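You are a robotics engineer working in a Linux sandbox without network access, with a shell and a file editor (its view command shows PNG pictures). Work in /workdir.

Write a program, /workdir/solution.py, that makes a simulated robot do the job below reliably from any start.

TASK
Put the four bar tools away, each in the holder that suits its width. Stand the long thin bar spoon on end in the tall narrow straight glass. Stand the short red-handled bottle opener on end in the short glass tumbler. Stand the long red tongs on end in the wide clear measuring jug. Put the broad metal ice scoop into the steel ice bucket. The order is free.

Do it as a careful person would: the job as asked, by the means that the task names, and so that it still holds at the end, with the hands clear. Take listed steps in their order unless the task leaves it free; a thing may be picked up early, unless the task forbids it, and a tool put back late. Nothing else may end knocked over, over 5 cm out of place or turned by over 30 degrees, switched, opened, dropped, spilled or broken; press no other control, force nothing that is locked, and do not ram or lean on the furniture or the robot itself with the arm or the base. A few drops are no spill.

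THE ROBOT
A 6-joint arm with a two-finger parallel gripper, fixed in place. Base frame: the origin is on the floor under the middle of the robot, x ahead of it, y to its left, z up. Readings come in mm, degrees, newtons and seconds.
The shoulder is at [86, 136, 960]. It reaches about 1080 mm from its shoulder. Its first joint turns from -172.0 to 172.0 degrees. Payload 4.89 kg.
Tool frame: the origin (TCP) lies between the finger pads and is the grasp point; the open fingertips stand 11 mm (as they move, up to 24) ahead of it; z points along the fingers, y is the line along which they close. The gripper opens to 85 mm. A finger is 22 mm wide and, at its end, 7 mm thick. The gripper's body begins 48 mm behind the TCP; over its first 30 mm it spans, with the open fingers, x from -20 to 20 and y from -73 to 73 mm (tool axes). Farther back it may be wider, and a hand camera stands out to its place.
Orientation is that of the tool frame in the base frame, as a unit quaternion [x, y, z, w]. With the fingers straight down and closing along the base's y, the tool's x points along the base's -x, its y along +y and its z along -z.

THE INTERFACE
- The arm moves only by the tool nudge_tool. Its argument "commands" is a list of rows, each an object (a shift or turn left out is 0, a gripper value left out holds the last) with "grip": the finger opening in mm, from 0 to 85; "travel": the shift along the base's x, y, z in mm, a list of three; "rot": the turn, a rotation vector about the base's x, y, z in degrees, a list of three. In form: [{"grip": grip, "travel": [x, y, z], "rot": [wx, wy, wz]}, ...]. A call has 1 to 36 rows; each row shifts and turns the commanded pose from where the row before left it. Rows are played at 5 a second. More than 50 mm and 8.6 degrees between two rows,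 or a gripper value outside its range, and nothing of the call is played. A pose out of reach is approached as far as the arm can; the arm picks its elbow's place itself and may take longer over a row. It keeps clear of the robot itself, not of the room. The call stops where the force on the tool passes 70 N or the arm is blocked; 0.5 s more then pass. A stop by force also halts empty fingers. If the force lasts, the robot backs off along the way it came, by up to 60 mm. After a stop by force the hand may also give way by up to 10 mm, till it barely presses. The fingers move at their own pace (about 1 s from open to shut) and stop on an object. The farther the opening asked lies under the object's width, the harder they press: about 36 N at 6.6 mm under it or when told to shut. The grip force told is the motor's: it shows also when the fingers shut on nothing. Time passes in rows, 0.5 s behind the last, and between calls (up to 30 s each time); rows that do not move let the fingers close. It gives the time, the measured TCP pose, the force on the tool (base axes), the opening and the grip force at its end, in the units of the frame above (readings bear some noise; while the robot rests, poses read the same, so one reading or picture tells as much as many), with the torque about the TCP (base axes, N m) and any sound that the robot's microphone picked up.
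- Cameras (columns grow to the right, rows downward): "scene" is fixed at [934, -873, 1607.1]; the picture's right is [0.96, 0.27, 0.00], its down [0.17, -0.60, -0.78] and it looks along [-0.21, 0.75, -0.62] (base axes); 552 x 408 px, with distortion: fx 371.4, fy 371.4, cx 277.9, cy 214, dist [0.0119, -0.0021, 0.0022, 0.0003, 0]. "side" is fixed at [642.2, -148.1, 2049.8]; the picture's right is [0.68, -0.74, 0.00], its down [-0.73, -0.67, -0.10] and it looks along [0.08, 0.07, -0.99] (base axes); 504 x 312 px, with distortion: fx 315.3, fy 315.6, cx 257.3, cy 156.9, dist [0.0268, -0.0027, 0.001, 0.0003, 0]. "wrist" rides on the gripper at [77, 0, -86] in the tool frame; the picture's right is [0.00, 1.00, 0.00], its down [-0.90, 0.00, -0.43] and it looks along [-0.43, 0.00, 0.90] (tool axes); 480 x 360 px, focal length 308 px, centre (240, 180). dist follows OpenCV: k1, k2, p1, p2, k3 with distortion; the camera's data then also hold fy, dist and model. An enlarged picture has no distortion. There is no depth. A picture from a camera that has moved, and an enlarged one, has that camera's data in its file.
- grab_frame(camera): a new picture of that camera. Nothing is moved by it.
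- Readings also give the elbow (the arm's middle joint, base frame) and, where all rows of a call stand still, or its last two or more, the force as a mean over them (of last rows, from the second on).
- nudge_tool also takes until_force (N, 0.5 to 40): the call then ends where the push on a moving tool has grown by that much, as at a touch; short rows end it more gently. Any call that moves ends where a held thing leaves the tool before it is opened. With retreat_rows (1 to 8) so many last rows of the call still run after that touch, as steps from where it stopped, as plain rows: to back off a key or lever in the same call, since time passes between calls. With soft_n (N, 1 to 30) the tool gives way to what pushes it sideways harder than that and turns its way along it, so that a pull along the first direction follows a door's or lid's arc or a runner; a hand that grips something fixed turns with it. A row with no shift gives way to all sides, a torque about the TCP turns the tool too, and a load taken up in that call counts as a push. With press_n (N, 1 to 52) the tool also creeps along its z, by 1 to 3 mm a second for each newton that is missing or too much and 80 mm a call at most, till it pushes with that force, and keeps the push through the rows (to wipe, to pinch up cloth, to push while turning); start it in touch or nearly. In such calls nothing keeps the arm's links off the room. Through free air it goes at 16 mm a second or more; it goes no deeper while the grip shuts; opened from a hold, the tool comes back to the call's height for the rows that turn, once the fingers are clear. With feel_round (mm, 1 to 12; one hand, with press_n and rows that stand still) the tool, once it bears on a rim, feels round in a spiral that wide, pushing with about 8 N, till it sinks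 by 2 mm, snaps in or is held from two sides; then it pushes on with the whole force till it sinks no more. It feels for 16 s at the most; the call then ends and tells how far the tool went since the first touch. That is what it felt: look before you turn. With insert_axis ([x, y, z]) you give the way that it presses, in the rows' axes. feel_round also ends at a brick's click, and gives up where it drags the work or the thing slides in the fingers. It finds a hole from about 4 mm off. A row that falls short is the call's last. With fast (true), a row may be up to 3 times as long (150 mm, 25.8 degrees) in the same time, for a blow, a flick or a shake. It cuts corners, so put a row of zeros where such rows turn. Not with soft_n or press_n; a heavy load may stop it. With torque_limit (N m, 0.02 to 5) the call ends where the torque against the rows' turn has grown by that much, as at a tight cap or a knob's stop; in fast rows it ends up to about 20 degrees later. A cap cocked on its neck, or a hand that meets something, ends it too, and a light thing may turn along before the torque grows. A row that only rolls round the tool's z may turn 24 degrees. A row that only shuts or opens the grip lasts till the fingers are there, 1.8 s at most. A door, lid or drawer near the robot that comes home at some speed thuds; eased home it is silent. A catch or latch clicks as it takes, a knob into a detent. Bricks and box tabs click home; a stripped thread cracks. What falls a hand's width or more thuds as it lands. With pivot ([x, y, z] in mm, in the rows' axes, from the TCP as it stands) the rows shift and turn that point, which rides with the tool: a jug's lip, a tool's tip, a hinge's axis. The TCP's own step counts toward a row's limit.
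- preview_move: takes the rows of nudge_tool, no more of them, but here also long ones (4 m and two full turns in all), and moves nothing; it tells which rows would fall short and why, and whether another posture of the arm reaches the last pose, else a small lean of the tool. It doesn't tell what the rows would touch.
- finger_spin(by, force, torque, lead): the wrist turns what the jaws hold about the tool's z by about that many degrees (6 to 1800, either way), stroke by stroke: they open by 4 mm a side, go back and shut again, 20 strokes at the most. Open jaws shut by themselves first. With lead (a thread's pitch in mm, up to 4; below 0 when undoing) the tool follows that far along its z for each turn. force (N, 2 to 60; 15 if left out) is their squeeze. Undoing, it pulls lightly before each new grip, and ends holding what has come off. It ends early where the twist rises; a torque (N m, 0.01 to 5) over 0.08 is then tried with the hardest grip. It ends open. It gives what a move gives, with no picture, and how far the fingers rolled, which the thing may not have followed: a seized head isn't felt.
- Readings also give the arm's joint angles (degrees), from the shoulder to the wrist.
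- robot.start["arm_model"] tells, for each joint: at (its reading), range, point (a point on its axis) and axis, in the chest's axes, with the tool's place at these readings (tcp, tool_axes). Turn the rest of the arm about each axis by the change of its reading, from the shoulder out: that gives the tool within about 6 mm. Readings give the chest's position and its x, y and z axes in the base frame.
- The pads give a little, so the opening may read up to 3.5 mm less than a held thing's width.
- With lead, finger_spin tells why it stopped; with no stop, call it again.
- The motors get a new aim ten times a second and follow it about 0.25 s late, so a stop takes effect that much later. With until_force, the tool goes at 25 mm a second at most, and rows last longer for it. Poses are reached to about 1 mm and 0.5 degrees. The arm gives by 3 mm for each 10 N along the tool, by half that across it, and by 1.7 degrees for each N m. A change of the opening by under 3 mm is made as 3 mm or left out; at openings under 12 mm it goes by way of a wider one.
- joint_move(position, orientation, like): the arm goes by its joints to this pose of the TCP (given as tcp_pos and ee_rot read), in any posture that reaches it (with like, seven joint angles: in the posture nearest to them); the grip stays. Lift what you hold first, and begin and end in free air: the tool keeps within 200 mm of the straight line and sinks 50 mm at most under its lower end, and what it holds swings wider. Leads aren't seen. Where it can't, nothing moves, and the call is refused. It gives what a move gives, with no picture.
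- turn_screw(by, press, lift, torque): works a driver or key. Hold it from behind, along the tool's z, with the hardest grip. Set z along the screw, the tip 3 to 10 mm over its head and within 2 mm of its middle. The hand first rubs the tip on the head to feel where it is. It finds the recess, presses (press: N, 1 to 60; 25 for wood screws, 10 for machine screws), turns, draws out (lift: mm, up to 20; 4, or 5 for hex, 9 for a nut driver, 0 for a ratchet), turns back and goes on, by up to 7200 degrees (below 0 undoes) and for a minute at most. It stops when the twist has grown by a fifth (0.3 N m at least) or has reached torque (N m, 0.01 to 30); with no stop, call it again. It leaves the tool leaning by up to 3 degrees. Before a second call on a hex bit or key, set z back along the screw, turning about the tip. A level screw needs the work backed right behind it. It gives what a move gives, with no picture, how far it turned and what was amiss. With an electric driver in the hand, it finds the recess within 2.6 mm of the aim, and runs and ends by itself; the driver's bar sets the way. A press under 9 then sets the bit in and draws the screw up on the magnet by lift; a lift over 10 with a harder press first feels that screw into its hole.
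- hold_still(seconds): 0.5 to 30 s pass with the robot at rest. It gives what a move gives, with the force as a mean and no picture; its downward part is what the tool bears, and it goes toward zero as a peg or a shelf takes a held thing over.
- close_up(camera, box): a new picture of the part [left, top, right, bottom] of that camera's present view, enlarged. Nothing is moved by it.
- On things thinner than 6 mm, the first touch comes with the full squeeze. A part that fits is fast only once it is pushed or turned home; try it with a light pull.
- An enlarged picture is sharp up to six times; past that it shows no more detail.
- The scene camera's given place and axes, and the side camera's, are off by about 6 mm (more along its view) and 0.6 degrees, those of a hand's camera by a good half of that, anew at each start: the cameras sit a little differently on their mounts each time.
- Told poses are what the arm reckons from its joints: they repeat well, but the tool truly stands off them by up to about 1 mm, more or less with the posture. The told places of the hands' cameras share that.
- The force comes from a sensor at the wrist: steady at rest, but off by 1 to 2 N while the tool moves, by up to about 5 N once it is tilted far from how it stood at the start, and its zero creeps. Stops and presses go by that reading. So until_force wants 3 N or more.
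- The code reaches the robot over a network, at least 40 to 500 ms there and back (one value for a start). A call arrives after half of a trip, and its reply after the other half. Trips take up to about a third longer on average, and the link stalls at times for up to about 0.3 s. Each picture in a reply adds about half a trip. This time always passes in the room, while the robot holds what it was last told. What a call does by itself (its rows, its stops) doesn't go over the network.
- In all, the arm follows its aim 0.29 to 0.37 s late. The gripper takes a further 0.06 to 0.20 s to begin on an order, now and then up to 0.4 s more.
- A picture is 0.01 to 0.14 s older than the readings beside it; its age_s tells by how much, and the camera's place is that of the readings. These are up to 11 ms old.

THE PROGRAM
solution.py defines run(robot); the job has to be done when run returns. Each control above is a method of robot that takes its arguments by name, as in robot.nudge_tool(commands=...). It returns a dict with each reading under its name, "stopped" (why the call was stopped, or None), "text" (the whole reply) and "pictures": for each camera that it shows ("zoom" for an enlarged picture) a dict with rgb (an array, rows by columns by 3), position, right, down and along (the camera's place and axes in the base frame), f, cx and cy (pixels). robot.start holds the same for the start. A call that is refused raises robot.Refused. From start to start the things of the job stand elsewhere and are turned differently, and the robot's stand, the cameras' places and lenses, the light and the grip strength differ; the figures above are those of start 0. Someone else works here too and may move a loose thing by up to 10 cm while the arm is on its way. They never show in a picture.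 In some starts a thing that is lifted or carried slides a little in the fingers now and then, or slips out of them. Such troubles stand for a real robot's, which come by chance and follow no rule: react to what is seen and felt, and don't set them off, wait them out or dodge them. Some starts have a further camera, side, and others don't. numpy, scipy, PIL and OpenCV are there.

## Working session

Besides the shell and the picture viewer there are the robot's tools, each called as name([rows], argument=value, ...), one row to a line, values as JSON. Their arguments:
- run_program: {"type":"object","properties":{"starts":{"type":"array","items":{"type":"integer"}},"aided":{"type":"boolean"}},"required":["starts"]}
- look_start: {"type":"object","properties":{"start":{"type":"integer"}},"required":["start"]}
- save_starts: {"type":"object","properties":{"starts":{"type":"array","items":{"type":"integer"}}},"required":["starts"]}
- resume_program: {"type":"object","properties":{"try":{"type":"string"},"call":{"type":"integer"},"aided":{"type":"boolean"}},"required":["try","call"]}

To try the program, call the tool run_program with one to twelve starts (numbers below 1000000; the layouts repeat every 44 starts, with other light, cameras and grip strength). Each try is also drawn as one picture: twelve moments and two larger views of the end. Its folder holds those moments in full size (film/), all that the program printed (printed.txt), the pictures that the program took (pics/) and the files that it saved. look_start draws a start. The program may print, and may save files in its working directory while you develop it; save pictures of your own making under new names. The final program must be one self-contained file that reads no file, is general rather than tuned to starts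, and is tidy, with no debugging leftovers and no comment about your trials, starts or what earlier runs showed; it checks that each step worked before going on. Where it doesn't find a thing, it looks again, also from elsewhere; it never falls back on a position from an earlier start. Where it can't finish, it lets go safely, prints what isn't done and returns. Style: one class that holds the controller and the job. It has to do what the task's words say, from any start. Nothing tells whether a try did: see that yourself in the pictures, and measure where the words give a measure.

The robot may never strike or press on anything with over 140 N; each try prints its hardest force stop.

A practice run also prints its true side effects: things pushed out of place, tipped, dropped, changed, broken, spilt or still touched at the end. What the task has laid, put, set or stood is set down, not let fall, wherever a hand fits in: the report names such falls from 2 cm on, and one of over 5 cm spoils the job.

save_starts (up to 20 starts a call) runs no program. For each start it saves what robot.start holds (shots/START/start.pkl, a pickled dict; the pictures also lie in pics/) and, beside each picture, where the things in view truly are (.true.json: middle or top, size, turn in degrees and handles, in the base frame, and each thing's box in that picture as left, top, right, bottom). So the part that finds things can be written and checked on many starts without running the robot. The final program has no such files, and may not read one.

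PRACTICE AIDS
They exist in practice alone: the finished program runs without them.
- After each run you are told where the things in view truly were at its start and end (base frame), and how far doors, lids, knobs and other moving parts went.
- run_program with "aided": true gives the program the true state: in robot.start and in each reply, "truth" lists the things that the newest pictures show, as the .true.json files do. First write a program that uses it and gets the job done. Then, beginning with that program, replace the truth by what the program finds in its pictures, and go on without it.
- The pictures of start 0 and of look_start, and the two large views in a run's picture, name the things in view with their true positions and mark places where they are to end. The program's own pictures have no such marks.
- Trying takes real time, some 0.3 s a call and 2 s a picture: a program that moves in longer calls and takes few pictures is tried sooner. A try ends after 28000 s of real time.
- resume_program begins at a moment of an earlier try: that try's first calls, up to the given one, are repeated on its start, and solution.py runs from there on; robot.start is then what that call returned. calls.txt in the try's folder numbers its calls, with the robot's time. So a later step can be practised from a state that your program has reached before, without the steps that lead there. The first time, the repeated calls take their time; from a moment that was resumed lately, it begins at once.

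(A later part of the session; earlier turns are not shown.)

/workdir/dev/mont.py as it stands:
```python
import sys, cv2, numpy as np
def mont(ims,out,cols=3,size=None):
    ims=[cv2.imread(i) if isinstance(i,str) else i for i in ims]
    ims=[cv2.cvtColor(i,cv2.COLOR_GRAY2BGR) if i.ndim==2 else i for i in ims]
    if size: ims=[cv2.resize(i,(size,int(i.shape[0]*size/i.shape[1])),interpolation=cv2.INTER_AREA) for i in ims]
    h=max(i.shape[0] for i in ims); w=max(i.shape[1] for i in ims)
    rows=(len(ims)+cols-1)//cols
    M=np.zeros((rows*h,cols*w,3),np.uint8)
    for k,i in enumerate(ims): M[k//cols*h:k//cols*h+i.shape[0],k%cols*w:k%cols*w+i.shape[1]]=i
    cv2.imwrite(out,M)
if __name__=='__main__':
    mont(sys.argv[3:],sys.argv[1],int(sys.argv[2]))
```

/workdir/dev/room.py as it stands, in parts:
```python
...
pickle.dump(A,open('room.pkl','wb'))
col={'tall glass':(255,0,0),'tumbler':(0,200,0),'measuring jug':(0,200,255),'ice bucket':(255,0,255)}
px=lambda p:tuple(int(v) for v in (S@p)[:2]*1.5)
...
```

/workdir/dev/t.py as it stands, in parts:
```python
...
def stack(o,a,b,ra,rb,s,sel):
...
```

View /workdir/view/a.png

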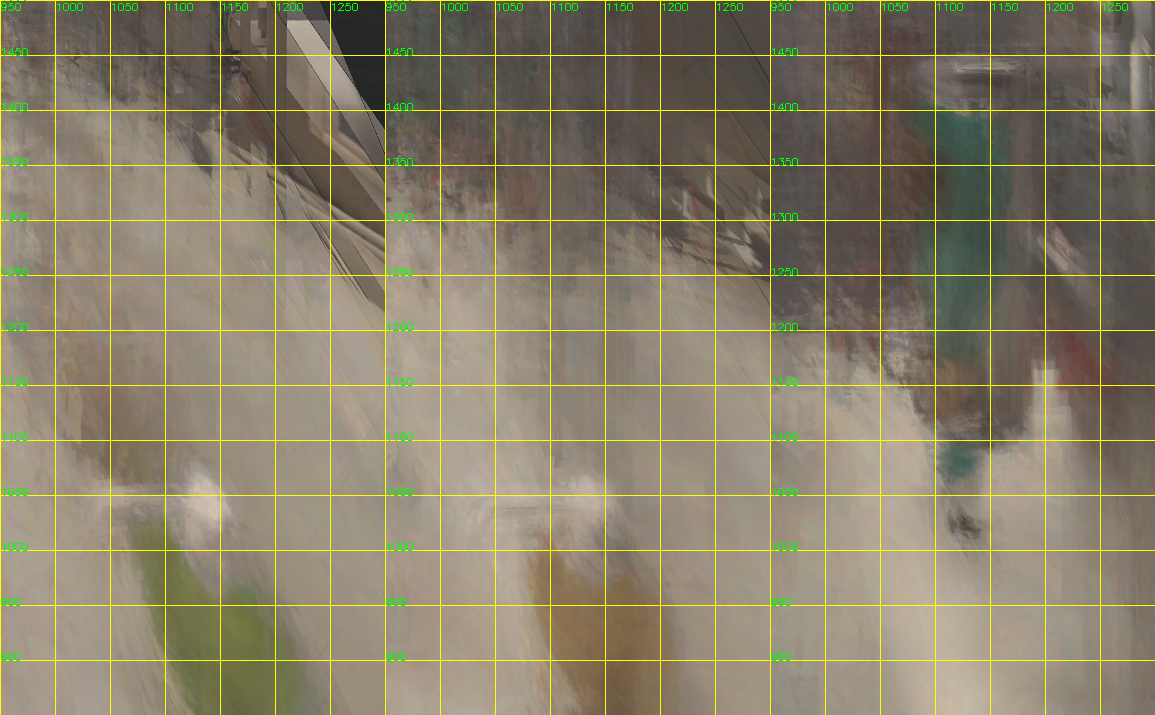

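```bash
cd /workdir/dev; cat > p0_head.py <<'E'
"""Puts four bar tools away, each on end in its own holder.

Lengths are in mm and angles in radians unless a name says otherwise. Poses are 4 x 4 matrices in the base frame.
A tool's own frame has its origin at the tip that goes down, x along the tool and z up as it lies.
"""
from dataclasses import dataclass

import cv2
import numpy as np
from scipy.spatial.transform import Rotation

COUNTER = 850.0
UP = np.array([0.0, 0.0, 1.0])
FINGERS_DOWN = np.diag([-1.0, 1.0, -1.0])


@dataclass(frozen=True)
class Holder:
    name: str
    radius: float       # of the rim's middle
    height: float
    floor: float        # height of the inner floor
    wall: float         # half the thickness of the rim
    girth: float        # radius that takes in a handle or bail
    lean: float         # degrees from upright at which its tool is let go


@dataclass(frozen=True)
class Tool:
    name: str
    holder: Holder
    length: float
    axis: float         # height of its axis as it lies
    body: tuple         # (distance from the tip, radius) pairs that enclose it
    grips: tuple        # distances from the tip at which it may be taken, the best first
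    slant: float        # best slant of the hand towards the tip, degrees
    opening: float      # finger opening that passes it freely
    held: tuple         # least and greatest finger opening while it is held


GLASS = Holder("tall glass", 31.0, 150.0, 12.0, 2.0, 33.0, 8.0)
TUMBLER = Holder("tumbler", 39.0, 92.0, 15.0, 2.0, 41.0, 13.0)
JUG = Holder("measuring jug", 59.0, 145.0, 7.0, 2.0, 102.0, 14.0)
BUCKET = Holder("ice bucket", 87.0, 190.0, 7.0, 6.0, 103.0, 10.0)
HOLDERS = (GLASS, TUMBLER, JUG, BUCKET)

OPENER = Tool("bottle opener", TUMBLER, 140.0, 11.0, ((0, 18), (30, 20), (50, 9), (110, 12), (132, 10)),
              (116.0, 124.0), 30.0, 48.0, (14.0, 27.0))
SCOOP = Tool("ice scoop", BUCKET, 219.0, 25.0, ((15, 30), (40, 38), (115, 38), (140, 10), (210, 12)),
             (185.0, 198.0), 35.0, 50.0, (12.0, 27.0))
TONGS = Tool("tongs", JUG, 288.0, 15.0, ((5, 16), (60, 16), (240, 15), (280, 16)),
             (195.0, 220.0), 30.0, 66.0, (6.0, 40.0))
SPOON = Tool("bar spoon", GLASS, 290.0, 3.0, ((5, 11), (30, 12), (45, 4), (270, 4), (283, 8)),
             (185.0, 210.0, 235.0), 10.0, 32.0, (0.8, 9.0))
TOOLS = (OPENER, SCOOP, TONGS, SPOON)


def rigid(rotation, position):
    """Poses from rotation matrices and positions, which broadcast against each other."""
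    rotation, position = np.asarray(rotation, float), np.asarray(position, float)
    pose = np.zeros(np.broadcast_shapes(rotation.shape[:-2], position.shape[:-1]) + (4, 4))
    pose[..., :3, :3], pose[..., :3, 3], pose[..., 3, 3] = rotation, position, 1.0
    return pose


def turn(axis, angle):
    """Rotation matrices about the x, y or z axis (0, 1 or 2)."""
    angle = np.asarray(angle, float)
    i, j = (axis + 1) % 3, (axis + 2) % 3
    matrix = np.zeros(angle.shape + (3, 3))
    matrix[..., axis, axis] = 1.0
    matrix[..., i, i] = matrix[..., j, j] = np.cos(angle)
    matrix[..., j, i], matrix[..., i, j] = np.sin(angle), -np.sin(angle)
    return matrix


def shifted(pose, shift):
    return rigid(pose[..., :3, :3], pose[..., :3, 3] + shift)


def carried(pose, points):
    """Points given in the frames of the poses, in the base frame: (..., points, 3)."""
    return points @ np.swapaxes(pose[..., :3, :3], -1, -2) + pose[..., None, :3, 3]


def combinations(*values):
    return [a.ravel() for a in np.meshgrid(*values, indexing="ij")]


def wrapped(angle):
    return (angle + np.pi) % (2 * np.pi) - np.pi


def fingertip_reach(opening):
    """How far the fingertips stand ahead of the TCP."""
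    return np.sqrt(57.0 ** 2 - (opening / 2 - 6.5) ** 2) - 33.3


def hand_spheres(opening):
    """Spheres (x, y, z, radius) in the TCP's frame that enclose the hand; the first four are the fingers."""
    half, tip = opening / 2, fingertip_reach(opening)
    pairs = [(0, half + 4, tip - 9, 12), (0, half + 7, tip - 30, 14), (0, half * 0.7 + 24, tip - 52, 18),
             (0, 54, -74, 19), (0, 18, -70, 26)]
    singles = [(0, 0, -122, 42), (0, 0, -160, 42), (0, 0, -200, 44), (0, 0, -255, 52),
               (81, 0, -101, 21), (54, 0, -114, 13), (-41, 0, -103, 24)]
    return np.array([(x, side * y, z, r) for x, y, z, r in pairs for side in (1, -1)] + singles, float)


def tool_spheres(tool, spread=False):
    """Spheres along a tool, in its own frame; spread is for tongs that have sprung open."""
    along, radius = np.array(tool.body, float).T
    u = np.linspace(along[0], along[-1], int(tool.length / 20))
    r = np.interp(u, along, radius)
    if spread and tool is TONGS:
        y = np.interp(u, (0, 264), (34, 4))
        return np.r_[np.c_[u, y, 0 * u, r], np.c_[u, -y, 0 * u, r]]
    return np.c_[u, 0 * u, 0 * u, r]


def placed_spheres(pose, spheres):
    centres = carried(pose, spheres[:, :3])
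    return np.concatenate([centres, np.broadcast_to(spheres[:, 3:], centres.shape[:-1] + (1,))], -1)


def lying_pose(tool, x, y, heading):
    x, y, heading = np.broadcast_arrays(x, y, heading)
    return rigid(turn(2, heading), np.stack([x, y, np.full(x.shape, COUNTER + tool.axis)], -1))

E
cat > p2_plan.py <<'E'

class Setback(Exception):
    """A step did not work out; the job looks again and retries."""


class BarTidier:
    """The controller and the job."""

    def __init__(self, robot):
        self.robot = robot
        self.reading = robot.start
        self.holders = {}       # holder -> (x, y) of its axis
        self.lying = {}         # tool -> its pose on the counter
        self.stood = {}         # tool -> its pose in its holder
        self.held = None        # the tool between the fingers
        self.in_hand = None     # its pose in the TCP's frame
        self.opening = 85.0
        self.random = np.random.default_rng(0)
        self.read_arm_model(robot.start)

    # ---------------------------------------------------------------- the arm

    def read_arm_model(self, start):
        model = start["arm_model"]
        points = np.array(model["point"]) + start["chest position"]
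        across = np.array(model["axis"][1])
        flat = points - np.outer(points @ across, across)
        tcp = np.array(model["tcp"]) + start["chest position"]
        self.base = points[0]
        self.upper_arm = np.linalg.norm(flat[3] - flat[1])
        self.forearm = np.linalg.norm(flat[4] - flat[3])
        self.wrist_link = np.linalg.norm((points[6] - points[5]) @ np.array(model["axis"][5]))
        self.hand_length = (tcp - points[5]) @ np.array(model["axis"][6])
        self.offsets = (points - self.base) @ across
        self.limits = np.radians(np.delete(model["range"], 2, 0))

    @property
    def pose(self):
        return rigid(Rotation.from_quat(self.reading["ee_rot"]).as_matrix(), self.reading["tcp_pos"])

    def joints(self, pose):
        """Joint angles for TCP poses, and their margin to the joints' ends (below zero when out of reach)."""
        wrist = pose[..., :3, 3] - self.hand_length * pose[..., :3, 2] - self.base
        span = np.maximum(np.hypot(wrist[..., 0], wrist[..., 1]), self.offsets[5] + 1)
        pan = np.arctan2(wrist[..., 1], wrist[..., 0]) - np.arcsin(self.offsets[5] / span)
        m = turn(2, -pan) @ pose[..., :3, :3] @ FINGERS_DOWN
        pitch = np.arctan2(m[..., 0, 2], m[..., 2, 2])
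        swing = np.arcsin(np.clip(m[..., 1, 2], -1, 1))
        roll = -np.arctan2(m[..., 1, 0], m[..., 1, 1])
        out = np.sqrt(span ** 2 - self.offsets[5] ** 2) - self.wrist_link * np.cos(pitch)
        high = wrist[..., 2] + self.wrist_link * np.sin(pitch)
        a, b = self.upper_arm, self.forearm
        elbow = np.arccos(np.clip((out ** 2 + high ** 2 - a * a - b * b) / (2 * a * b), -1, 1))
        lift = np.arctan2(out, high) - np.arctan2(b * np.sin(elbow), a + b * np.cos(elbow))
        q = np.stack([pan, lift, elbow, lift + elbow - pitch, swing + np.pi / 2, roll], -1)
        low = np.maximum(self.limits[:, 0], np.radians([-100, -60, 12, -60, 20, -172]))
        top = np.minimum(self.limits[:, 1], np.radians([100, 100, 150, 245, 160, 172]))
        return q, np.minimum(q - low, top - q).min(-1)

    def arm_spheres(self, q):
        """Spheres that enclose the wrist (2), the forearm (6) and the upper arm (5)."""
        def point(out, side, high):
            return np.stack(np.broadcast_arrays(out, side, high), -1)
        lift, bend = q[..., 1], q[..., 1] + q[..., 2]
        elbow = self.upper_arm * point(np.sin(lift), 0.0, np.cos(lift))
        wrist = elbow + self.forearm * point(np.sin(bend), 0.0, np.cos(bend))
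        parts = [(wrist + [0, self.offsets[5], 0], 62), (wrist + [0, self.offsets[5] / 2, 0], 48)]
        parts += [(wrist + s * (elbow - wrist) + [0, self.offsets[3] - 10 * (s == 0), 0], 48 + 14 * s)
                  for s in np.linspace(0, 1, 6)]
        parts += [(s * elbow + [0, self.offsets[1], 0], 62) for s in np.linspace(0, 1, 5)]
        centres = carried(rigid(turn(2, q[..., 0]), self.base), np.stack([p for p, _ in parts], -2))
        radii = np.broadcast_to(np.array([[r] for _, r in parts], float), centres.shape[:-1] + (1,))
        return np.concatenate([centres, radii], -1)

    # ---------------------------------------------------------------- clearance

    @staticmethod
    def gap(some, others):
        """Least distance between two sets of spheres."""
        a, b = some[..., :3], others[..., :3]
        square = (a * a).sum(-1)[..., None] + (b * b).sum(-1)[..., None, :] - 2 * a @ np.swapaxes(b, -1, -2)
        return (np.sqrt(np.maximum(square, 0)) - some[..., 3:] - others[..., None, :, 3]).min((-1, -2))

    def holder_gap(self, spheres, holder):
        """Least distance from spheres to a holder's wall and to wherever its handle may be."""
        out = np.linalg.norm(spheres[..., :2] - self.holders[holder], axis=-1)
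        above = spheres[..., 2] - COUNTER - holder.height
        wall = np.hypot(out - holder.radius, np.maximum(above, 0)) - holder.wall
        handle = np.hypot(out - np.clip(out, holder.radius, holder.girth), np.maximum(above + 14, 0))
        return (np.minimum(wall, handle) - spheres[..., 3]).min(-1)

    def clearance(self, pose, opening, load=None, working_on=None):
        """Room around the arm, the hand and its load (tool, pose in the TCP's frame); negative when out of reach.

        The tool that is being worked on does not count as an obstacle, nor does the counter for the fingers.
        """
        q, margin = self.joints(pose)
        arm, hand = self.arm_spheres(q), placed_spheres(pose, hand_spheres(opening))
        robot = np.concatenate([hand, arm[..., :8, :]], -2)
        cargo = placed_spheres(pose @ load[1], tool_spheres(load[0])) if load else hand[..., :0, :]
        moving = np.concatenate([robot, cargo], -2)
        aloft = robot[..., 4:, :] if working_on else moving
        gaps = [(aloft[..., 2] - aloft[..., 3]).min(-1) - COUNTER,
                (robot[..., :8:-1, 2] - robot[..., :8:-1, 3])[..., :8].min(-1) - COUNTER - 15,
                self.gap(np.concatenate([hand, cargo], -2), arm[..., 3:, :]) - 10,
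                self.back_limit() - (moving[..., 0] + moving[..., 3]).max(-1)]
        for holder in self.holders:
            entered = working_on is not None and holder is working_on.holder
            gaps.append(self.holder_gap(robot if entered else moving, holder))
        for tool, where in (self.lying | self.stood).items():
            if tool is not working_on and not (load and tool is load[0]):
                slack = 20 if tool in self.stood else 0
                gaps.append(self.gap(moving, placed_spheres(where, tool_spheres(tool, True))) - slack)
        return np.where(margin > 0, np.min(gaps, 0), -1000.0)

    def back_limit(self):
        """The bar's bottles stand right behind the holders, so nothing goes much beyond the backmost one."""
        return max([800.0] + [xy[0] + 45 for xy in self.holders.values()])

    # ---------------------------------------------------------------- planning

    def grasps(self, tool):
        """Ways to take a tool: TCP poses in the tool's frame, with a cost for each."""
        grip, slant, flip = combinations(tool.grips, np.radians([-15, 0, 10, 20, 30, 40, 48]), (0, np.pi))
        rotation = turn(1, slant) @ FINGERS_DOWN @ turn(2, flip)
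        height = fingertip_reach(20) * np.cos(slant) + 11 * np.abs(np.sin(slant)) - tool.axis
        cost = np.abs(np.degrees(slant) - tool.slant) * 0.25 + np.abs(grip - tool.grips[0]) * 0.1
        return rigid(rotation, np.c_[grip, 0 * grip, height]), cost + 3.0 * (flip == 0)

    @staticmethod
    def approach(grasp, distance):
        """The pose from which a grasp is entered, backed off upward and along the fingers."""
        return shifted(grasp, distance * (0.75 * UP - 0.35 * grasp[..., :3, 2]))

    def stands(self, tool):
        """Poses in which a tool may be let go in its holder, with a cost for each."""
        holder = tool.holder
        share, toward, roll = combinations((1.0, 0.5), np.radians(np.arange(0, 360, 30)),
                                           np.radians(np.arange(0, 360, 15)))
        rotation = turn(2, toward) @ turn(1, share * np.radians(holder.lean) - np.pi / 2) @ turn(0, roll)
        cost = 4 * np.abs(np.sin(roll)) + 3 * (1 + np.cos(toward)) + 8 * (1 - share)
        return rigid(rotation, np.r_[self.holders[holder], COUNTER + holder.floor]), cost

    @staticmethod
    def drop_height(holder):
        """How far a tool goes down from hovering over a holder to standing in it."""
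        return holder.height - holder.floor + 25

    @staticmethod
    def withdrawn(pose, distance):
        return shifted(pose, distance * (0.3 * UP - pose[..., :3, 2]))

    def best_stand(self, tool, in_hand):
        """The cheapest TCP pose at which the tool, held like this, stands in its holder, and its cost."""
        stands, cost = self.stands(tool)
        hands = stands @ np.linalg.inv(in_hand)
        rise = self.drop_height(tool.holder) * UP
        margin = np.minimum(self.joints(hands)[1], self.joints(shifted(hands, rise))[1])
        keep = margin > 0
        if not keep.any():
            return None, np.inf
        hands, cost, margin = hands[keep], cost[keep], margin[keep]
        room = np.min([self.clearance(shifted(hands, s * rise), tool.opening, (tool, in_hand), tool)
                       for s in (-0.03, 0.5, 1)]
                      + [self.clearance(self.withdrawn(hands, 70), tool.opening, None, tool)], 0)
        cost = cost + self.squeeze_cost(room, margin) + 4 * (1 + hands[:, 2, 2])
        return hands[cost.argmin()], cost.min()

    @staticmethod
    def squeeze_cost(room, margin):
        """Grows as the room around the arm and the joints' margin shrink."""
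        return np.where(room > 1, 150 / np.clip(room, 1, 35) + 2 / np.clip(margin, 0.02, 0.3), np.inf)

    def plan_grasp(self, tool):
        """The TCP pose for taking a lying tool such that it can then be stood in its holder."""
        grasps, cost = self.grasps(tool)
        hands = self.lying[tool] @ grasps
        room = np.min([self.clearance(self.approach(hands, d), tool.opening, None, tool) for d in (0, 45, 90)]
                      + [self.clearance(shifted(hands, 60 * UP), tool.opening, None, tool)], 0)
        cost = cost + self.squeeze_cost(room, self.joints(hands)[1])
        best, least = None, np.inf
        for k in np.argsort(cost):
            if cost[k] + 11 < least:
                total = cost[k] + self.best_stand(tool, np.linalg.inv(grasps[k]))[1]
                if total < least:
                    best, least = hands[k], total
        if best is None:
            raise Setback(f"no clear way to take the {tool.name} and stand it in the {tool.holder.name}")
        return best

    def coordinates(self, pose):
        """A pose as position, tilt vector and heading; straight lines in these keep the last joint in its range."""
        z = pose[:3, 2]
        tilt = np.array([z[1], -z[0], 0.0]) / np.sinc(np.arccos(np.clip(-z[2], -1, 1)) / np.pi)
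        level = Rotation.from_rotvec(-tilt).as_matrix() @ pose[:3, :3] @ FINGERS_DOWN
        q = self.joints(pose)[0]
        heading = q[0] - q[5] + wrapped(np.arctan2(level[1, 0], level[0, 0]) - q[0] + q[5])
        return np.r_[pose[:3, 3], tilt[:2], heading]

    @staticmethod
    def poses_at(c):
        tilt = Rotation.from_rotvec(np.c_[c[:, 3:5], np.zeros(len(c))]).as_matrix()
        return rigid(tilt @ turn(2, c[:, 5]) @ FINGERS_DOWN, c[:, :3])

    def route(self, goal):
        """Poses along a clear way to the goal, a row apart: the shortest of a bundle of curves."""
        start, end = self.coordinates(self.pose), self.coordinates(goal)
        load = (self.held, self.in_hand) if self.held else None
        ends = self.clearance(np.array([self.pose, goal]), self.opening, load)

        def curve(bends, count):
            s = np.linspace(0, 1, count)[:, None]
            return start + s * (end - start) + 3 * s * (1 - s) * ((1 - s) * bends[0] + s * bends[1])

        def steps(c):
            d = np.diff(c, axis=0)
            return np.maximum(np.linalg.norm(d[:, :3], axis=1) / 40, np.linalg.norm(d[:, 3:], axis=1) / 0.125)

        for spread in (0.5, 1.0, 1.6):
            bundle = self.random.normal(size=(120, 2, 6)) * [90, 90, 90, 0.3, 0.3, 0.2 * abs(end - start)[5]]
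            bundle = (bundle + [-30, 0, 110, 0, 0, 0]) * np.linspace(0, spread, 120)[:, None, None]
            best, least = None, np.inf
            for bends in bundle:
                c = curve(bends, 50)
                length = steps(c)
                if length.sum() >= least:
                    continue
                done = np.r_[0, np.cumsum(length)]
                wanted = np.minimum(30, np.minimum(ends[0] - 2 + 10 * done, ends[1] - 2 + 10 * (done[-1] - done)))
                poses = self.poses_at(c)
                room = self.clearance(poses, self.opening, load)
                smooth = np.abs(np.diff(self.joints(poses)[0], axis=0)).max() < 0.6
                if smooth and (room > np.minimum(wanted, 8)).all():
                    cost = length.sum() + np.maximum(wanted - room, 0).max()
                    if cost < least:
                        best, least = bends, cost
            if best is not None:
                c = curve(best, 200)
                done = np.r_[0, np.cumsum(steps(c))]
                pace = np.ones(int(done[-1]) + 3)
                pace[[0, 1, -2, -1]] = 0.35, 0.7, 0.7, 0.35
                marks = np.cumsum(pace) / pace.sum() * done[-1]
                return self.poses_at(np.stack([np.interp(marks, done, column) for column in c.T], 1))
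        raise Setback("no clear way for the arm")

E
cat > truthutil.py <<'E'
def true_pose(tool,t):
    a=np.radians(t['yaw']); d=np.array([np.cos(a),np.sin(a)]); c=np.array(t['centre'][:2]); e=np.array([d[1],-d[0]])
    if tool is SCOOP: return lying_pose(tool,*(c-109*d),a)
    tip={'bar spoon':c+145*d,'bottle opener':c+70*d,'tongs':c+134*d+14.5*e}[tool.name]
    return lying_pose(tool,*tip,a+np.pi)
def true_xy(h,t):
    c=np.array(t['centre'][:2])
    if h is JUG: a=np.radians(t['yaw']); c=c-15*np.array([np.cos(a),np.sin(a)])
    return c
E
cat > t_plan.py <<'E'
import sys,time
from common import load
exec(open('p0_head.py').read()+open('p2_plan.py').read()+open('truthutil.py').read())
class R: pass
def setpose(b,P): b.reading=dict(b.reading,tcp_pos=P[:3,3],ee_rot=Rotation.from_matrix(P[:3,:3]).as_quat())
for s in range(int(sys.argv[1]),int(sys.argv[2])):
    d,T=load(s); r=R(); r.start=d; b=BarTidier(r)
    if s==0: print(b.upper_arm,b.forearm,b.wrist_link,b.hand_length,b.offsets,np.degrees(b.joints(b.pose)[0]),d['joint angles'])
    b.holders={h:true_xy(h,T[h.name]) for h in HOLDERS}; b.lying={t:true_pose(t,T[t.name]) for t in TOOLS}
    out=[];t0=time.time()
    for t in TOOLS:
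        try:
            b.opening=t.opening
            g=b.plan_grasp(t); ih=np.linalg.inv(g)@b.lying[t]; h,c=b.best_stand(t,ih)
            G=np.linalg.inv(ih)
            n1=len(b.route(b.approach(g,90))); setpose(b,shifted(g,60*UP)); b.held=t;b.in_hand=ih; b.lying.pop(t)
            n2=len(b.route(shifted(h,b.drop_height(t.holder)*UP)))
            out.append(f"u{G[0,3]:.0f} a{np.degrees(np.arcsin(-G[0,2])):3.0f}{'U' if G[0,0]<0 else 'L'} r{b.clearance(g,t.opening,None,t):3.0f}/{b.clearance(h,t.opening,(t,ih),t):3.0f} t{np.degrees(np.arccos(-h[2,2])):3.0f} n{n1}/{n2}")
            b.held=None; b.stood[t]=h@ih; setpose(b,b.withdrawn(h,70))
        except Setback as e: out.append('FAIL '+str(e)); b.held=None
    print(s,' | '.join(out),f'{time.time()-t0:.0f}s')
E
export OMP_NUM_THREADS=1; python3 t_plan.py 0 22 > /tmp/a & python3 t_plan.py 22 44 > /tmp/b; wait; cat /tmp/a /tmp/b
```

```text
425.033370434714 391.9667965102335 99.98521999999998 242.02213000000015 [  0.      137.97162 137.97162   6.99874   6.97792 133.96638 134.0517 ] [-10.62917279 -18.02818239  76.14096661  58.11278422  90.
 -10.62917279] [-10.7, -18.0, 0.0, 76.1, 58.1, 90.0, -10.6]
0 u124 a 30L r 35/ 19 t 73 n16/33 | u185 a 40L r 29/ 20 t 40 n19/17 | u195 a 30U r 37/ 31 t 74 n21/18 | u210 a 10U r 36/ 35 t 88 n20/21 2s
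1 u124 a 30L r 35/ 25 t 47 n21/33 | u198 a 30L r 23/ 13 t 50 n16/37 | u195 a 30L r 38/ 30 t 72 n29/31 | u185 a 10L r 36/ 30 t 72 n37/15 2s
2 u124 a 30L r 35/ 10 t 57 n12/25 | u185 a 40L r 29/ 20 t 40 n41/34 | u195 a 30L r 38/ 34 t 46 n14/24 | u185 a 20U r 35/ 26 t 78 n17/17 3s
3 u124 a  0U r 37/  9 t 79 n29/31 | u198 a 40L r 29/ 18 t 55 n22/18 | u195 a 30L r 38/ 32 t 74 n37/18 | u185 a 20L r 35/ 28 t 62 n28/16 2s
4 u124 a 30L r 35/ 25 t 47 n25/28 | u198 a 40L r 29/ 18 t 55 n19/22 | u195 a 30L r 38/ 30 t 74 n26/30 | u210 a 10U r 36/ 31 t 88 n16/19 2s
5 u124 a 30U r 15/ 25 t 47 n13/15 | u198 a 40L r 29/ 11 t 55 n20/20 | FAIL no clear way to take the tongs and stand it in the measuring jug | u185 a 20L r 35/ 28 t 62 n18/36 2s
6 u116 a  0U r  6/ 15 t 77 n21/21 | u198 a 48U r 27/ 11 t 47 n21/23 | u195 a 30L r 38/ 30 t 51 n15/16 | u185 a 10L r 36/ 29 t 72 n21/17 2s
7 u124 a 30L r 24/ 25 t 47 n17/21 | u198 a 40L r 29/ 18 t 55 n17/18 | u195 a 10L r 41/ 34 t 66 n27/24 | u210 a 40L r 29/ 35 t 58 n21/28 2s
8 FAIL no clear way to take the bottle opener and stand it in the tumbler | u185 a 40L r 29/ 20 t 40 n18/16 | u195 a 30U r  5/ 32 t 74 n21/17 | u185 a 10L r 36/ 26 t 72 n16/27 1s
9 u124 a 30L r 35/ 25 t 47 n17/17 | u185 a 40L r 10/ 20 t 40 n15/42 | u195 a 30L r 38/ 31 t 74 n33/18 | u185 a  0U r 35/ 29 t 86 n34/16 2s
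10 u124 a 30L r 35/ 25 t 47 n13/15 | FAIL no clear way to take the ice scoop and stand it in the ice bucket | u195 a 10U r 17/ 18 t 87 n16/18 | u185 a 10L r 36/ 29 t 72 n27/33 2s
11 u116 a 10U r  9/ 15 t 74 n16/14 | u198 a 30L r 35/ 18 t 50 n32/41 | u195 a 30L r 38/ 31 t 74 n31/19 | u185 a 10L r 36/ 29 t 72 n25/21 2s
12 u124 a 30U r 26/ 23 t 73 n13/17 | u198 a 40U r 31/ 18 t 55 n21/21 | u195 a 10L r 10/ 34 t 66 n25/14 | u210 a 10U r 36/ 35 t 88 n28/18 2s
13 u124 a 20U r 37/ 22 t 71 n25/21 | u185 a 40L r 29/ 20 t 40 n18/25 | u195 a 30U r 38/ 32 t 74 n22/17 | u210 a 30L r 33/ 49 t 68 n19/42 2s
14 u124 a 30L r 23/ 22 t 73 n19/17 | u198 a 30U r 35/ 12 t 65 n14/25 | u195 a 30L r 38/ 30 t 72 n13/24 | u210 a 10U r 36/ 43 t 88 n15/23 1s
15 u124 a 30L r 35/ 21 t 57 n18/19 | u198 a 40L r 29/ 18 t 55 n17/23 | u195 a 10L r 41/ 34 t 66 n22/19 | u185 a 10U r 36/ 23 t 88 n13/25 2s
16 u124 a 30L r 35/ 22 t 73 n14/27 | u198 a 30L r  8/ 18 t 50 n18/36 | u195 a 30L r 38/ 31 t 74 n42/17 | u185 a 10U r 36/ 29 t 87 n21/16 2s
17 u124 a 30L r 35/ 25 t 47 n14/26 | u198 a 40L r 29/ 11 t 55 n17/43 | u195 a 30L r 38/ 32 t 74 n35/38 | u185 a 20L r 35/ 28 t 62 n34/14 2s
18 u116 a-15L r 14/ 12 t105 n18/36 | u198 a 40L r 29/ 11 t 55 n24/23 | u195 a 10L r 41/ 34 t 66 n23/21 | u185 a 20L r 35/ 27 t 62 n18/14 2s
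19 u116 a 30L r 14/ 18 t 47 n16/20 | u198 a 40L r 29/ 11 t 55 n17/19 | u195 a 20L r 41/ 35 t 56 n22/18 | u185 a-15L r 36/ 31 t112 n15/18 2s
20 u124 a 30L r 35/ 25 t 47 n12/15 | u198 a 30L r 35/ 18 t 50 n21/42 | u195 a 10L r 41/ 33 t 67 n19/21 | u185 a 10U r 31/ 24 t 88 n25/17 2s
21 u124 a 30U r 35/ 23 t 73 n13/17 | u185 a 30U r 10/  2 t 59 n24/17 | u195 a 30U r 35/ 32 t 74 n15/19 | u210 a 10U r 36/ 35 t 88 n25/23 2s
22 u124 a 20U r 23/ 23 t 57 n18/21 | u185 a 40L r 29/ 20 t 40 n19/16 | u195 a 30L r 38/ 30 t 68 n21/17 | u185 a 10U r 36/ 24 t 88 n18/17 2s
23 u124 a 30L r 35/ 25 t 47 n16/15 | u185 a 40L r 29/ 20 t 40 n20/17 | u195 a 30L r 38/ 30 t 70 n13/42 | u235 a 40L r 10/ 43 t 58 n21/42 2s
24 u124 a 30U r 35/ 23 t 73 n14/18 | u185 a 40L r 13/ 20 t 40 n20/32 | u195 a 30U r 38/ 29 t 74 n12/21 | u185 a 10U r 36/ 24 t 88 n22/23 3s
25 u124 a 30U r 35/ 25 t 47 n11/18 | u198 a 30U r 35/ 11 t 65 n20/17 | u195 a 10L r 41/ 33 t 70 n16/23 | u185 a 10L r 36/ 30 t 72 n39/15 2s
26 u116 a -0L r  5/ 19 t 77 n18/13 | u198 a 40L r 29/ 18 t 55 n19/29 | u195 a 30U r 38/ 30 t 74 n28/19 | u185 a 10U r 36/ 29 t 72 n15/15 2s
27 u124 a 30U r 16/ 23 t 73 n16/18 | u185 a 40L r 29/ 20 t 40 n18/29 | u195 a 30U r 38/ 32 t 74 n18/17 | u210 a 10U r 36/ 36 t 88 n18/16 2s
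28 u124 a 30L r 26/ 25 t 47 n30/38 | u198 a 40U r 31/ 11 t 55 n15/18 | u195 a 30L r 38/ 31 t 74 n15/29 | u185 a 10U r 36/ 23 t 88 n12/30 2s
29 u124 a 30L r 35/ 22 t 73 n12/21 | u198 a 30L r 35/ 18 t 50 n33/30 | u195 a 30L r 38/ 30 t 70 n22/24 | u210 a 10U r 36/ 42 t 88 n24/17 2s
30 u124 a 30L r 35/ 25 t 47 n10/14 | u198 a 40U r 23/ 11 t 55 n16/18 | u195 a 30L r 38/ 32 t 47 n26/34 | u185 a 10L r 36/ 29 t 72 n23/23 2s
31 u124 a-15L r 38/ 21 t 96 n10/21 | u198 a 40L r 29/ 18 t 55 n28/19 | u195 a 30L r 38/ 32 t 47 n35/24 | u185 a 10U r 36/ 24 t 88 n27/19 2s
32 FAIL no clear way to take the bottle opener and stand it in the tumbler | u185 a 30U r 27/  2 t 59 n15/18 | u195 a 30L r 38/ 31 t 74 n16/27 | u185 a 10U r 36/ 24 t 88 n12/30 1s
33 u116 a 30L r 35/ 16 t 47 n13/14 | u198 a 30U r 30/ 12 t 65 n9/19 | u195 a 30L r 38/ 31 t 74 n13/23 | u185 a 10U r 36/ 24 t 88 n33/17 2s
34 u124 a 30L r 35/ 25 t 47 n18/26 | u198 a 40U r 31/ 18 t 55 n26/19 | u195 a 30L r 38/ 31 t 74 n16/18 | u185 a 10U r 36/ 24 t 88 n38/22 2s
35 u116 a 30L r 10/ 18 t 47 n26/39 | u198 a 30L r 24/ 18 t 50 n15/31 | u195 a 10L r 41/ 34 t 67 n20/23 | u210 a 20U r 35/ 35 t 78 n12/20 2s
36 u124 a 30U r 35/ 22 t 73 n13/17 | u198 a 40U r 28/ 18 t 55 n18/19 | u195 a 30U r 38/ 30 t 74 n16/18 | u210 a 10U r 36/ 36 t 88 n16/16 2s
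37 u124 a 30L r 34/ 21 t 57 n12/23 | u185 a 40L r 29/ 20 t 40 n28/16 | u195 a 30L r 38/ 32 t 47 n14/23 | u185 a 10U r 36/ 22 t 88 n24/18 2s
38 u124 a 30L r 18/ 25 t 47 n25/14 | u198 a 40L r 29/ 11 t 55 n30/32 | u195 a 20L r 41/ 25 t 56 n20/19 | u185 a 20L r 35/ 27 t 62 n30/28 2s
39 u124 a 30L r 10/ 23 t 73 n26/17 | u185 a 40L r 29/ 16 t 40 n19/17 | u195 a 30L r 38/ 30 t 70 n12/20 | u210 a 10U r 36/ 38 t 88 n32/21 2s
40 u124 a 30L r 35/ 25 t 47 n22/31 | u198 a 30L r 35/ 12 t 65 n17/25 | u195 a 30L r 38/ 31 t 48 n16/34 | u185 a 10U r 36/ 24 t 88 n37/27 2s
41 u124 a 20U r 19/ 23 t 76 n16/17 | u198 a 40L r 29/ 18 t 55 n21/24 | u195 a 30L r 38/ 30 t 72 n16/18 | u210 a 10U r 36/ 36 t 88 n38/21 2s
42 u124 a 30U r 35/ 23 t 73 n17/17 | u185 a 30U r 35/  2 t 59 n17/17 | u195 a 30L r 38/ 30 t 70 n13/21 | u185 a 10L r 36/ 29 t 72 n17/31 2s
43 u124 a 20U r 11/ 27 t 57 n15/19 | u185 a 40L r 29/ 20 t 40 n21/22 | u195 a 30U r 38/ 32 t 74 n26/18 | u210 a 10U r 36/ 35 t 88 n32/29 2s
```

```bash
cd /workdir/dev; cat > p3_move.py <<'E'
    # ---------------------------------------------------------------- moving

    def nudge(self, rows, **options):
        self.reading = self.robot.nudge_tool(commands=rows, **options)
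        return self.reading["stopped"]

    def follow(self, poses, **options):
        """Goes through poses that lie a row apart; returns why the arm stopped early, or None."""
        for first in range(0, len(poses), 36):
            way = np.concatenate([[self.pose], poses[first:first + 36]])
            turns = Rotation.from_matrix(way[1:, :3, :3] @ np.swapaxes(way[:-1, :3, :3], 1, 2))
            rows = [{"travel": shift.tolist(), "rot": rot.tolist()}
                    for shift, rot in zip(np.diff(way[:, :3, 3], axis=0), turns.as_rotvec(degrees=True))]
            stopped = self.nudge(rows, **options)
            if stopped:
                return stopped
        return None

    def slide(self, goal, step=25.0, **options):
        """Goes straight to a nearby pose."""
        start, end = self.coordinates(self.pose), self.coordinates(goal)
        count = int(max(np.linalg.norm((end - start)[:3]) / step, np.linalg.norm((end - start)[3:]) / 0.1)) + 1
        return self.follow(self.poses_at(np.linspace(start, end, count + 1)[1:]), **options)

    def travel(self, goal):
        stopped = self.follow(self.route(goal))
        if stopped or np.linalg.norm(self.pose[:3, 3] - goal[:3, 3]) > 6:
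            raise Setback(f"the arm did not arrive ({stopped})")

    def set_opening(self, opening):
        self.nudge([{"grip": float(opening)}, {}])
        self.opening = opening

E
cat > p5_aided.py <<'E'
    def truth(self):
        return {t['name']:t for t in self.reading['truth']}
    def nudge(self, rows, **options):
        self.reading = r = self.robot.nudge_tool(commands=rows, **options)
        self.log(f"{len(rows)}r {options or ''}")
        return r["stopped"]
    def log(self,tag):
        r=self.reading; T=self.truth(); s=''
        if not hasattr(self,'last'): self.last={t['name']:t for t in self.robot.start['truth']}
        for n,t in T.items():
            if n in self.last and not (self.held and self.held.name==n) and 'handle' not in n:
                d=np.array(t['centre'])-self.last[n]['centre']
                if np.linalg.norm(d)>2.5: s+=f" MOVED {n} {d} to {t['centre']} yaw {self.last[n].get('yaw')}->{t.get('yaw')} tilt {t.get('tilt')}"
            self.last[n]=t
        if self.held and self.held.name in T:
            t=T[self.held.name]; inv=np.linalg.inv(self.pose@self.in_hand)
            c,h=carried(inv,np.array([t['centre'],t['handles'][0]]))
            s+=f" | c {np.round(c)} h {np.round(h)} tilt {t['tilt']}"
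        print(f"{r['t']:.1f} {tag} p{np.round(r['tcp_pos'])} F{r['contact_force']} g{r['grip_width']} {r['stopped'] or ''}{s}")
    def update(self):
        self.robot.grab_frame(camera='side')
        self.reading=dict(self.reading,truth=self.robot.grab_frame(camera='scene')['truth'])
        self.log('look')
        T=self.last
        self.holders={h:true_xy(h,T[h.name]) for h in HOLDERS}
        self.lying={t:true_pose(t,T[t.name]) for t in TOOLS if t not in self.stood and t is not self.held}
    def snap(self,tag):
        w=self.robot.grab_frame(camera='wrist')['pictures']['wrist']
        self.n=getattr(self,'n',0)+1
        cv2.imwrite(f'{self.n:02d}_{tag}.png',w['rgb'][...,::-1])
    def do(self,tool):
        self.update(); self.set_opening(tool.opening)
        for k in range(3):
            where=self.lying[tool]; g=self.plan_grasp(tool)
            self.travel(self.approach(g,90)); self.update()
            if np.linalg.norm(self.lying[tool]-where)<3: break
        G=np.linalg.inv(where)@g
        print('==',tool.name,'u',G[0,3],'a',np.degrees(np.arcsin(-G[0,2])),'U' if G[0,0]<0 else 'L')
        self.snap('pre')
        self.slide(self.approach(g,8),15)
        self.slide(shifted(g,-5*UP),1.0,until_force=4.0)
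        print('touch',self.pose[2,3]-g[2,3])
        self.slide(shifted(g,(self.pose[2,3]-g[2,3]+(2.5 if tool is SPOON else 5))*UP))
        self.in_hand=np.linalg.inv(self.pose)@where; self.held=tool; self.lying.pop(tool)
        self.nudge([{'grip':0.0},{},{}])
        self.slide(shifted(self.pose,60*UP),12)
        self.snap('held')
        for k in range(3):
            xy=self.holders[tool.holder]; h,c=self.best_stand(tool,self.in_hand)
            way=self.route(shifted(h,self.drop_height(tool.holder)*UP))
            if self.follow(way) or self.reading['grip_width']<tool.held[0]:
                print('LOST',self.reading['text'][-300:]); self.held=None; self.set_opening(tool.opening); return False
            self.update()
            if np.linalg.norm(self.holders[tool.holder]-xy)<3: break
        self.snap('hover')
        self.slide(shifted(h,12*UP),5,until_force=4.0)
        self.slide(shifted(h,-12*UP),1.5,until_force=3.0)
        print('floor',self.pose[2,3]-h[2,3])
        self.stood[tool]=self.pose@self.in_hand
        self.set_opening(tool.opening); self.held=None
        self.slide(self.withdrawn(self.pose,70),12)
        self.snap('after')
        return True
    def run(self):
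        for k in range(3):
            for tool in TOOLS:
                if tool not in self.stood:
                    try: self.do(tool)
                    except Setback as e: print('SETBACK',e)
        self.travel(rigid(FINGERS_DOWN,[450,0,1250])); self.update()

def run(robot):
    BarTidier(robot).run()
E
cat p0_head.py truthutil.py p2_plan.py p3_move.py p5_aided.py > ../solution.py
```

```text
(no output)
```

run_program(starts=[0], aided=true)

```text
start 0: the program ran to its end; ended at 158 s after 92 calls; force stops 0; side effects: none; picture: runs/006_start0/film.png
truly, at the start (base frame, mm): bar spoon middle [718.0, -370.0, 854.0], turned 78.0 degrees; tall glass middle [980.0, -430.0, 925.0], turned -20.0 degrees; bottle opener middle [520.0, -283.0, 862.0], turned 47.0 degrees; tumbler middle [886.0, -269.0, 896.0], turned 133.0 degrees; tongs middle [555.0, -99.0, 865.0], turned 149.0 degrees; measuring jug middle [865.0, -110.0, 922.0], turned 0.0 degrees; ice scoop middle [648.0, 184.0, 871.0], turned 98.0 degrees; ice bucket middle [905.0, 80.0, 945.0], turned -87.0 degrees
truly, at the end (base frame, mm): bar spoon middle [953.0, -431.0, 1000.0], turned -6.0 degrees; tall glass middle [980.0, -430.0, 925.0], turned -20.0 degrees; bottle opener middle [873.0, -269.0, 921.0], turned 14.0 degrees; tumbler middle [886.0, -269.0, 896.0], turned 133.0 degrees; tongs middle [806.0, -120.0, 985.0], turned -2.0 degrees; measuring jug middle [864.0, -110.0, 922.0], turned 0.0 degrees; ice scoop middle [954.0, 95.0, 962.0], turned 17.0 degrees; ice bucket middle [905.0, 80.0, 945.0], turned -87.0 degrees
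truly, parts that move: bar power switch turns from 0 (shut) to 90 (open) degrees: 90 at the start, 90 to 90 on the way, 90 at the end; sugar syrup pump slides from 0 (shut) to 18 (open) mm: -0 at the start, -0 to -0 on the way, -0 at the end; lime cordial pump slides from 0 (shut) to 18 (open) mm: -0 at the start, -0 to -0 on the way, -0 at the end; ice bucket handle turns from 93 (shut) to -93 (open) degrees: 93 at the start, 93 to 93 on the way, 93 at the end; gantry curacao push bar slides from 0 (shut) to 12 (open) mm: -0 at the start, -0 to -0 on the way, -0 at the end; gantry whisky push bar slides from 0 (shut) to 12 (open) mm: -0 at the start, -0 to -0 on the way, -0 at the end; gantry gin push bar slides from 0 (shut) to 12 (open) mm: -0 at the start, -0 to -0 on the way, -0 at the end
0.4 look p[ 792. -110. 1206.] F[3.0, -2.4, -4.0] g13.7  | c [134.   2.  -2.] h [168.  12.  -2.] tilt 104
107.9 31r {'until_force': 4.0} p[ 792. -110. 1054.] F[4.5, -1.5, -4.1] g13.7  | c [135.   2.  -2.] h [168.  12.  -2.] tilt 104
110.5 16r {'until_force': 3.0} p[ 792. -110. 1044.] F[3.3, -2.2, -3.3] g13.7 stopped in row 10: the force on the tool changed by as much as was asked; the commanded pose now lies on the row's line, as far along as the tool got | c [134.   2.  -2.] h [168.  12.  -2.] tilt 105
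floor 1.0668231055597062
112.5 2r  p[ 792. -110. 1044.] F[4.0, -2.0, -3.1] g66.5  | c [133. -10.  11.] h [165.   5.  13.] tilt 112
114.6 7r  p[ 726. -110. 1084.] F[4.2, -2.0, -3.6] g66.5 
114.6 look p[ 726. -110. 1084.] F[4.2, -2.0, -3.6] g66.5 
117.0 2r  p[ 725. -110. 1084.] F[4.2, -2.3, -3.6] g32.4 
122.0 20r  p[ 703. -439.  974.] F[-0.1, -0.4, -0.6] g32.4 
122.0 look p[ 703. -439.  974.] F[-0.1, -0.4, -0.6] g32.4 
== bar spoon u 209.99999999999994 a 9.999999999999998 U
124.7 7r  p[ 704. -434.  884.] F[-0.8, -0.4, 0.0] g32.4 
128.0 15r {'until_force': 4.0} p[ 704. -434.  874.] F[-0.7, -0.7, 0.7] g32.4 stopped in row 13: the force on the tool changed by as much as was asked; the commanded pose now lies on the row's line, as far along as the tool got
touch -1.0441501229861387
129.0 1r  p[ 704. -434.  876.] F[-0.3, -1.0, -0.6] g32.4 
131.1 3r  p[ 704. -434.  876.] F[-0.1, -0.8, -0.9] g4.1  | c [145.  -1.   1.] h [189.   0.  -0.] tilt 1
133.1 6r  p[ 704. -434.  937.] F[-0.4, -0.7, -1.8] g4.1  | c [145.  -1.   0.] h [188.  -1.   0.] tilt 1
138.4 21r  p[ 928. -430. 1231.] F[4.1, -3.3, -3.7] g4.1  | c [145.  -2.   0.] h [189.  -1.  -1.] tilt 98
138.4 look p[ 928. -430. 1231.] F[4.1, -3.3, -3.7] g4.1  | c [145.  -2.   0.] h [188.  -1.  -1.] tilt 98
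145.9 31r {'until_force': 4.0} p[ 928. -431. 1078.] F[5.0, -2.9, -4.1] g4.1  | c [145.  -1.   0.] h [189.  -1.  -1.] tilt 98
148.7 16r {'until_force': 3.0} p[ 928. -430. 1068.] F[4.7, -2.8, -3.5] g4.1 stopped in row 11: the force on the tool changed by as much as was asked; the commanded pose now lies on the row's line, as far along as the tool got | c [146.  -2.   0.] h [189.  -1.  -1.] tilt 98
floor 1.3064738435007257
150.3 2r  p[ 928. -430. 1068.] F[4.7, -2.4, -4.7] g31.9  | c [139.  -1.   8.] h [181.   1.  17.] tilt 112
152.4 7r  p[ 858. -429. 1091.] F[5.5, -2.2, -4.7] g31.9 
157.1 18r  p[4.500e+02 1.000e+00 1.251e+03] F[-0.1, -0.1, -0.2] g31.9 
157.1 look p[4.500e+02 1.000e+00 1.251e+03] F[-0.1, -0.1, -0.2] g31.9
```

```bash
cd /workdir/runs/006_start0; cat > /workdir/dev/short.sh <<'E'
sed -e 's/: the force on the tool changed by as much as was asked; the commanded pose now lies on the row.s line, as far along as the tool got//' -e "s/{'until_force': \(.\).0}/UF\1/" "$@"
E
sh /workdir/dev/short.sh printed.txt | head -52 | cut -c1-190; python3 /workdir/dev/mont.py /workdir/view/a.png 4 [01]*.png
```

```text
0.0 look p[ 381.   76. 1329.] F[0.0, 0.0, 0.0] g85.2 
1.9 2r  p[ 381.   76. 1329.] F[0.1, -0.2, 0.1] g48.5 
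6.2 16r  p[ 472. -334.  971.] F[0.8, -0.9, -1.4] g48.5 
6.2 look p[ 472. -334.  971.] F[0.8, -0.9, -1.4] g48.5 
== bottle opener u 124.00000000000003 a 29.999999999999993 L
8.7 6r  p[ 482. -323.  884.] F[0.6, -0.6, -1.2] g48.5 
12.3 13r UF4 p[ 483. -323.  874.] F[1.4, -1.3, -0.8] g48.5 stopped in row 13
touch -2.4316544386927035
13.4 1r  p[ 484. -322.  878.] F[1.2, -1.5, -2.3] g48.5 
15.8 3r  p[ 484. -322.  878.] F[1.2, -1.4, -2.2] g23.3  | c [70.  0.  1.] h [101.   0.   0.] tilt 1
17.7 6r  p[ 484. -322.  938.] F[1.1, -0.8, -2.8] g23.3  | c [70.  0.  0.] h [101.   1.  -0.] tilt 1
25.5 33r  p[ 842. -273. 1084.] F[3.4, -1.2, -4.5] g23.3  | c [70.  0.  0.] h [102.  -0.   0.] tilt 103
25.5 look p[ 842. -273. 1084.] F[3.4, -1.2, -4.5] g23.3  | c [70.  0.  0.] h [101.   0.   0.] tilt 103
30.6 19r UF4 p[ 842. -273.  992.] F[4.4, -2.3, -4.1] g23.3  | c [70. -0.  0.] h [102.  -0.   0.] tilt 103
34.0 16r UF3 p[ 841. -273.  978.] F[3.8, -2.6, -2.9] g23.3 stopped in row 14 | c [71.  0.  1.] h [101.   0.  -0.] tilt 102
floor -3.4834494897246486
35.5 2r  p[ 841. -273.  978.] F[3.6, -2.6, -3.4] g47.5  | c [61. -0. -1.] h [90. -2.  7.] tilt 120
37.6 7r  p[ 776. -290. 1020.] F[4.1, -2.1, -4.2] g47.5 
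37.6 look p[ 776. -290. 1020.] F[4.1, -2.1, -4.2] g47.5 
39.3 2r  p[ 776. -290. 1020.] F[3.9, -1.8, -3.9] g50.9 
44.4 19r  p[634. 280. 967.] F[1.3, 1.0, 0.1] g50.9 
44.4 look p[634. 280. 967.] F[1.3, 1.0, 0.1] g50.9 
== ice scoop u 185.00000000000003 a 40.00000000000001 L
47.1 6r  p[638. 261. 884.] F[1.5, 1.3, 0.6] g50.9 
50.6 14r UF4 p[638. 260. 872.] F[1.2, 1.6, 1.1] g50.9 stopped in row 14
touch -2.7435230916140654
51.6 1r  p[637. 259. 878.] F[1.6, 1.4, 0.4] g50.9 
53.5 3r  p[637. 259. 878.] F[1.4, 1.6, -0.1] g22.3  | c [109.  -1.  -5.] h [175.   1.  -1.] tilt 2
55.6 6r  p[638. 259. 938.] F[1.6, 0.6, -1.0] g22.3  | c [109.  -1.  -5.] h [175.   0.  -1.] tilt 2
60.1 17r  p[ 930.   95. 1248.] F[1.5, -1.1, -2.8] g22.3  | c [110.  -1.  -5.] h [175.  -0.  -1.] tilt 80
60.1 look p[ 930.   95. 1248.] F[1.5, -1.1, -2.8] g22.3  | c [110.  -1.  -5.] h [175.  -0.  -1.] tilt 80
68.7 36r UF4 p[ 930.   96. 1070.] F[2.0, -2.2, -3.6] g22.3  | c [110.  -1.  -6.] h [176.   0.  -1.] tilt 80
70.3 4r UF4 p[ 931.   96. 1052.] F[2.0, -1.6, -2.8] g22.3  | c [110.  -1.  -5.] h [175.  -0.  -1.] tilt 80
73.0 17r UF3 p[ 930.   95. 1040.] F[1.4, -1.6, -1.8] g22.3 stopped in row 11 | c [110.  -1.  -6.] h [176.  -0.  -1.] tilt 80
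floor 0.8649799675163194
74.6 2r  p[ 930.   95. 1040.] F[1.3, -2.3, -1.9] g49.9  | c [111. -12. -31.] h [176. -17. -42.] tilt 68
77.0 8r  p[ 891.   73. 1115.] F[2.1, -1.5, -2.3] g49.9 
77.0 look p[ 891.   73. 1115.] F[2.1, -1.5, -2.3] g49.9 
79.1 2r  p[ 891.   73. 1114.] F[1.5, -1.6, -2.2] g66.0 
84.1 21r  p[ 628. -126.  971.] F[-0.9, -0.6, -0.1] g66.0 
84.1 look p[ 628. -126.  971.] F[-0.9, -0.6, -0.1] g66.0 
== tongs u 195.00000000000006 a 29.999999999999996 U
86.7 6r  p[ 616. -118.  884.] F[-1.3, -0.5, 0.2] g66.0 
90.2 14r UF4 p[ 615. -119.  872.] F[-0.9, -0.4, 0.1] g66.0 
touch -3.8316544386926807
91.2 1r  p[ 614. -118.  876.] F[-0.9, -1.3, -0.4] g66.0 
93.5 3r  p[ 614. -118.  877.] F[-1.5, -0.6, 1.4] g13.7  | c [134.   1.  -1.] h [167.  12.  -1.] tilt 0
95.4 6r  p[ 614. -118.  936.] F[-0.6, -0.3, -1.5] g13.7  | c [133.   2.  -1.] h [167.  11.  -1.] tilt 0
100.4 18r  p[ 792. -110. 1206.] F[3.0, -2.4, -4.0] g13.7  | c [135.   1.  -2.] h [168.  12.  -2.] tilt 104
100.4 look p[ 792. -110. 1206.] F[3.0, -2.4, -4.0] g13.7  | c [134.   2.  -2.] h [168.  12.  -2.] tilt 104
107.9 31r UF4 p[ 792. -110. 1054.] F[4.5, -1.5, -4.1] g13.7  | c [135.   2.  -2.] h [168.  12.  -2.] tilt 104
110.5 16r UF3 p[ 792. -110. 1044.] F[3.3, -2.2, -3.3] g13.7 stopped in row 10 | c [134.   2.  -2.] h [168.  12.  -2.] tilt 105
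```

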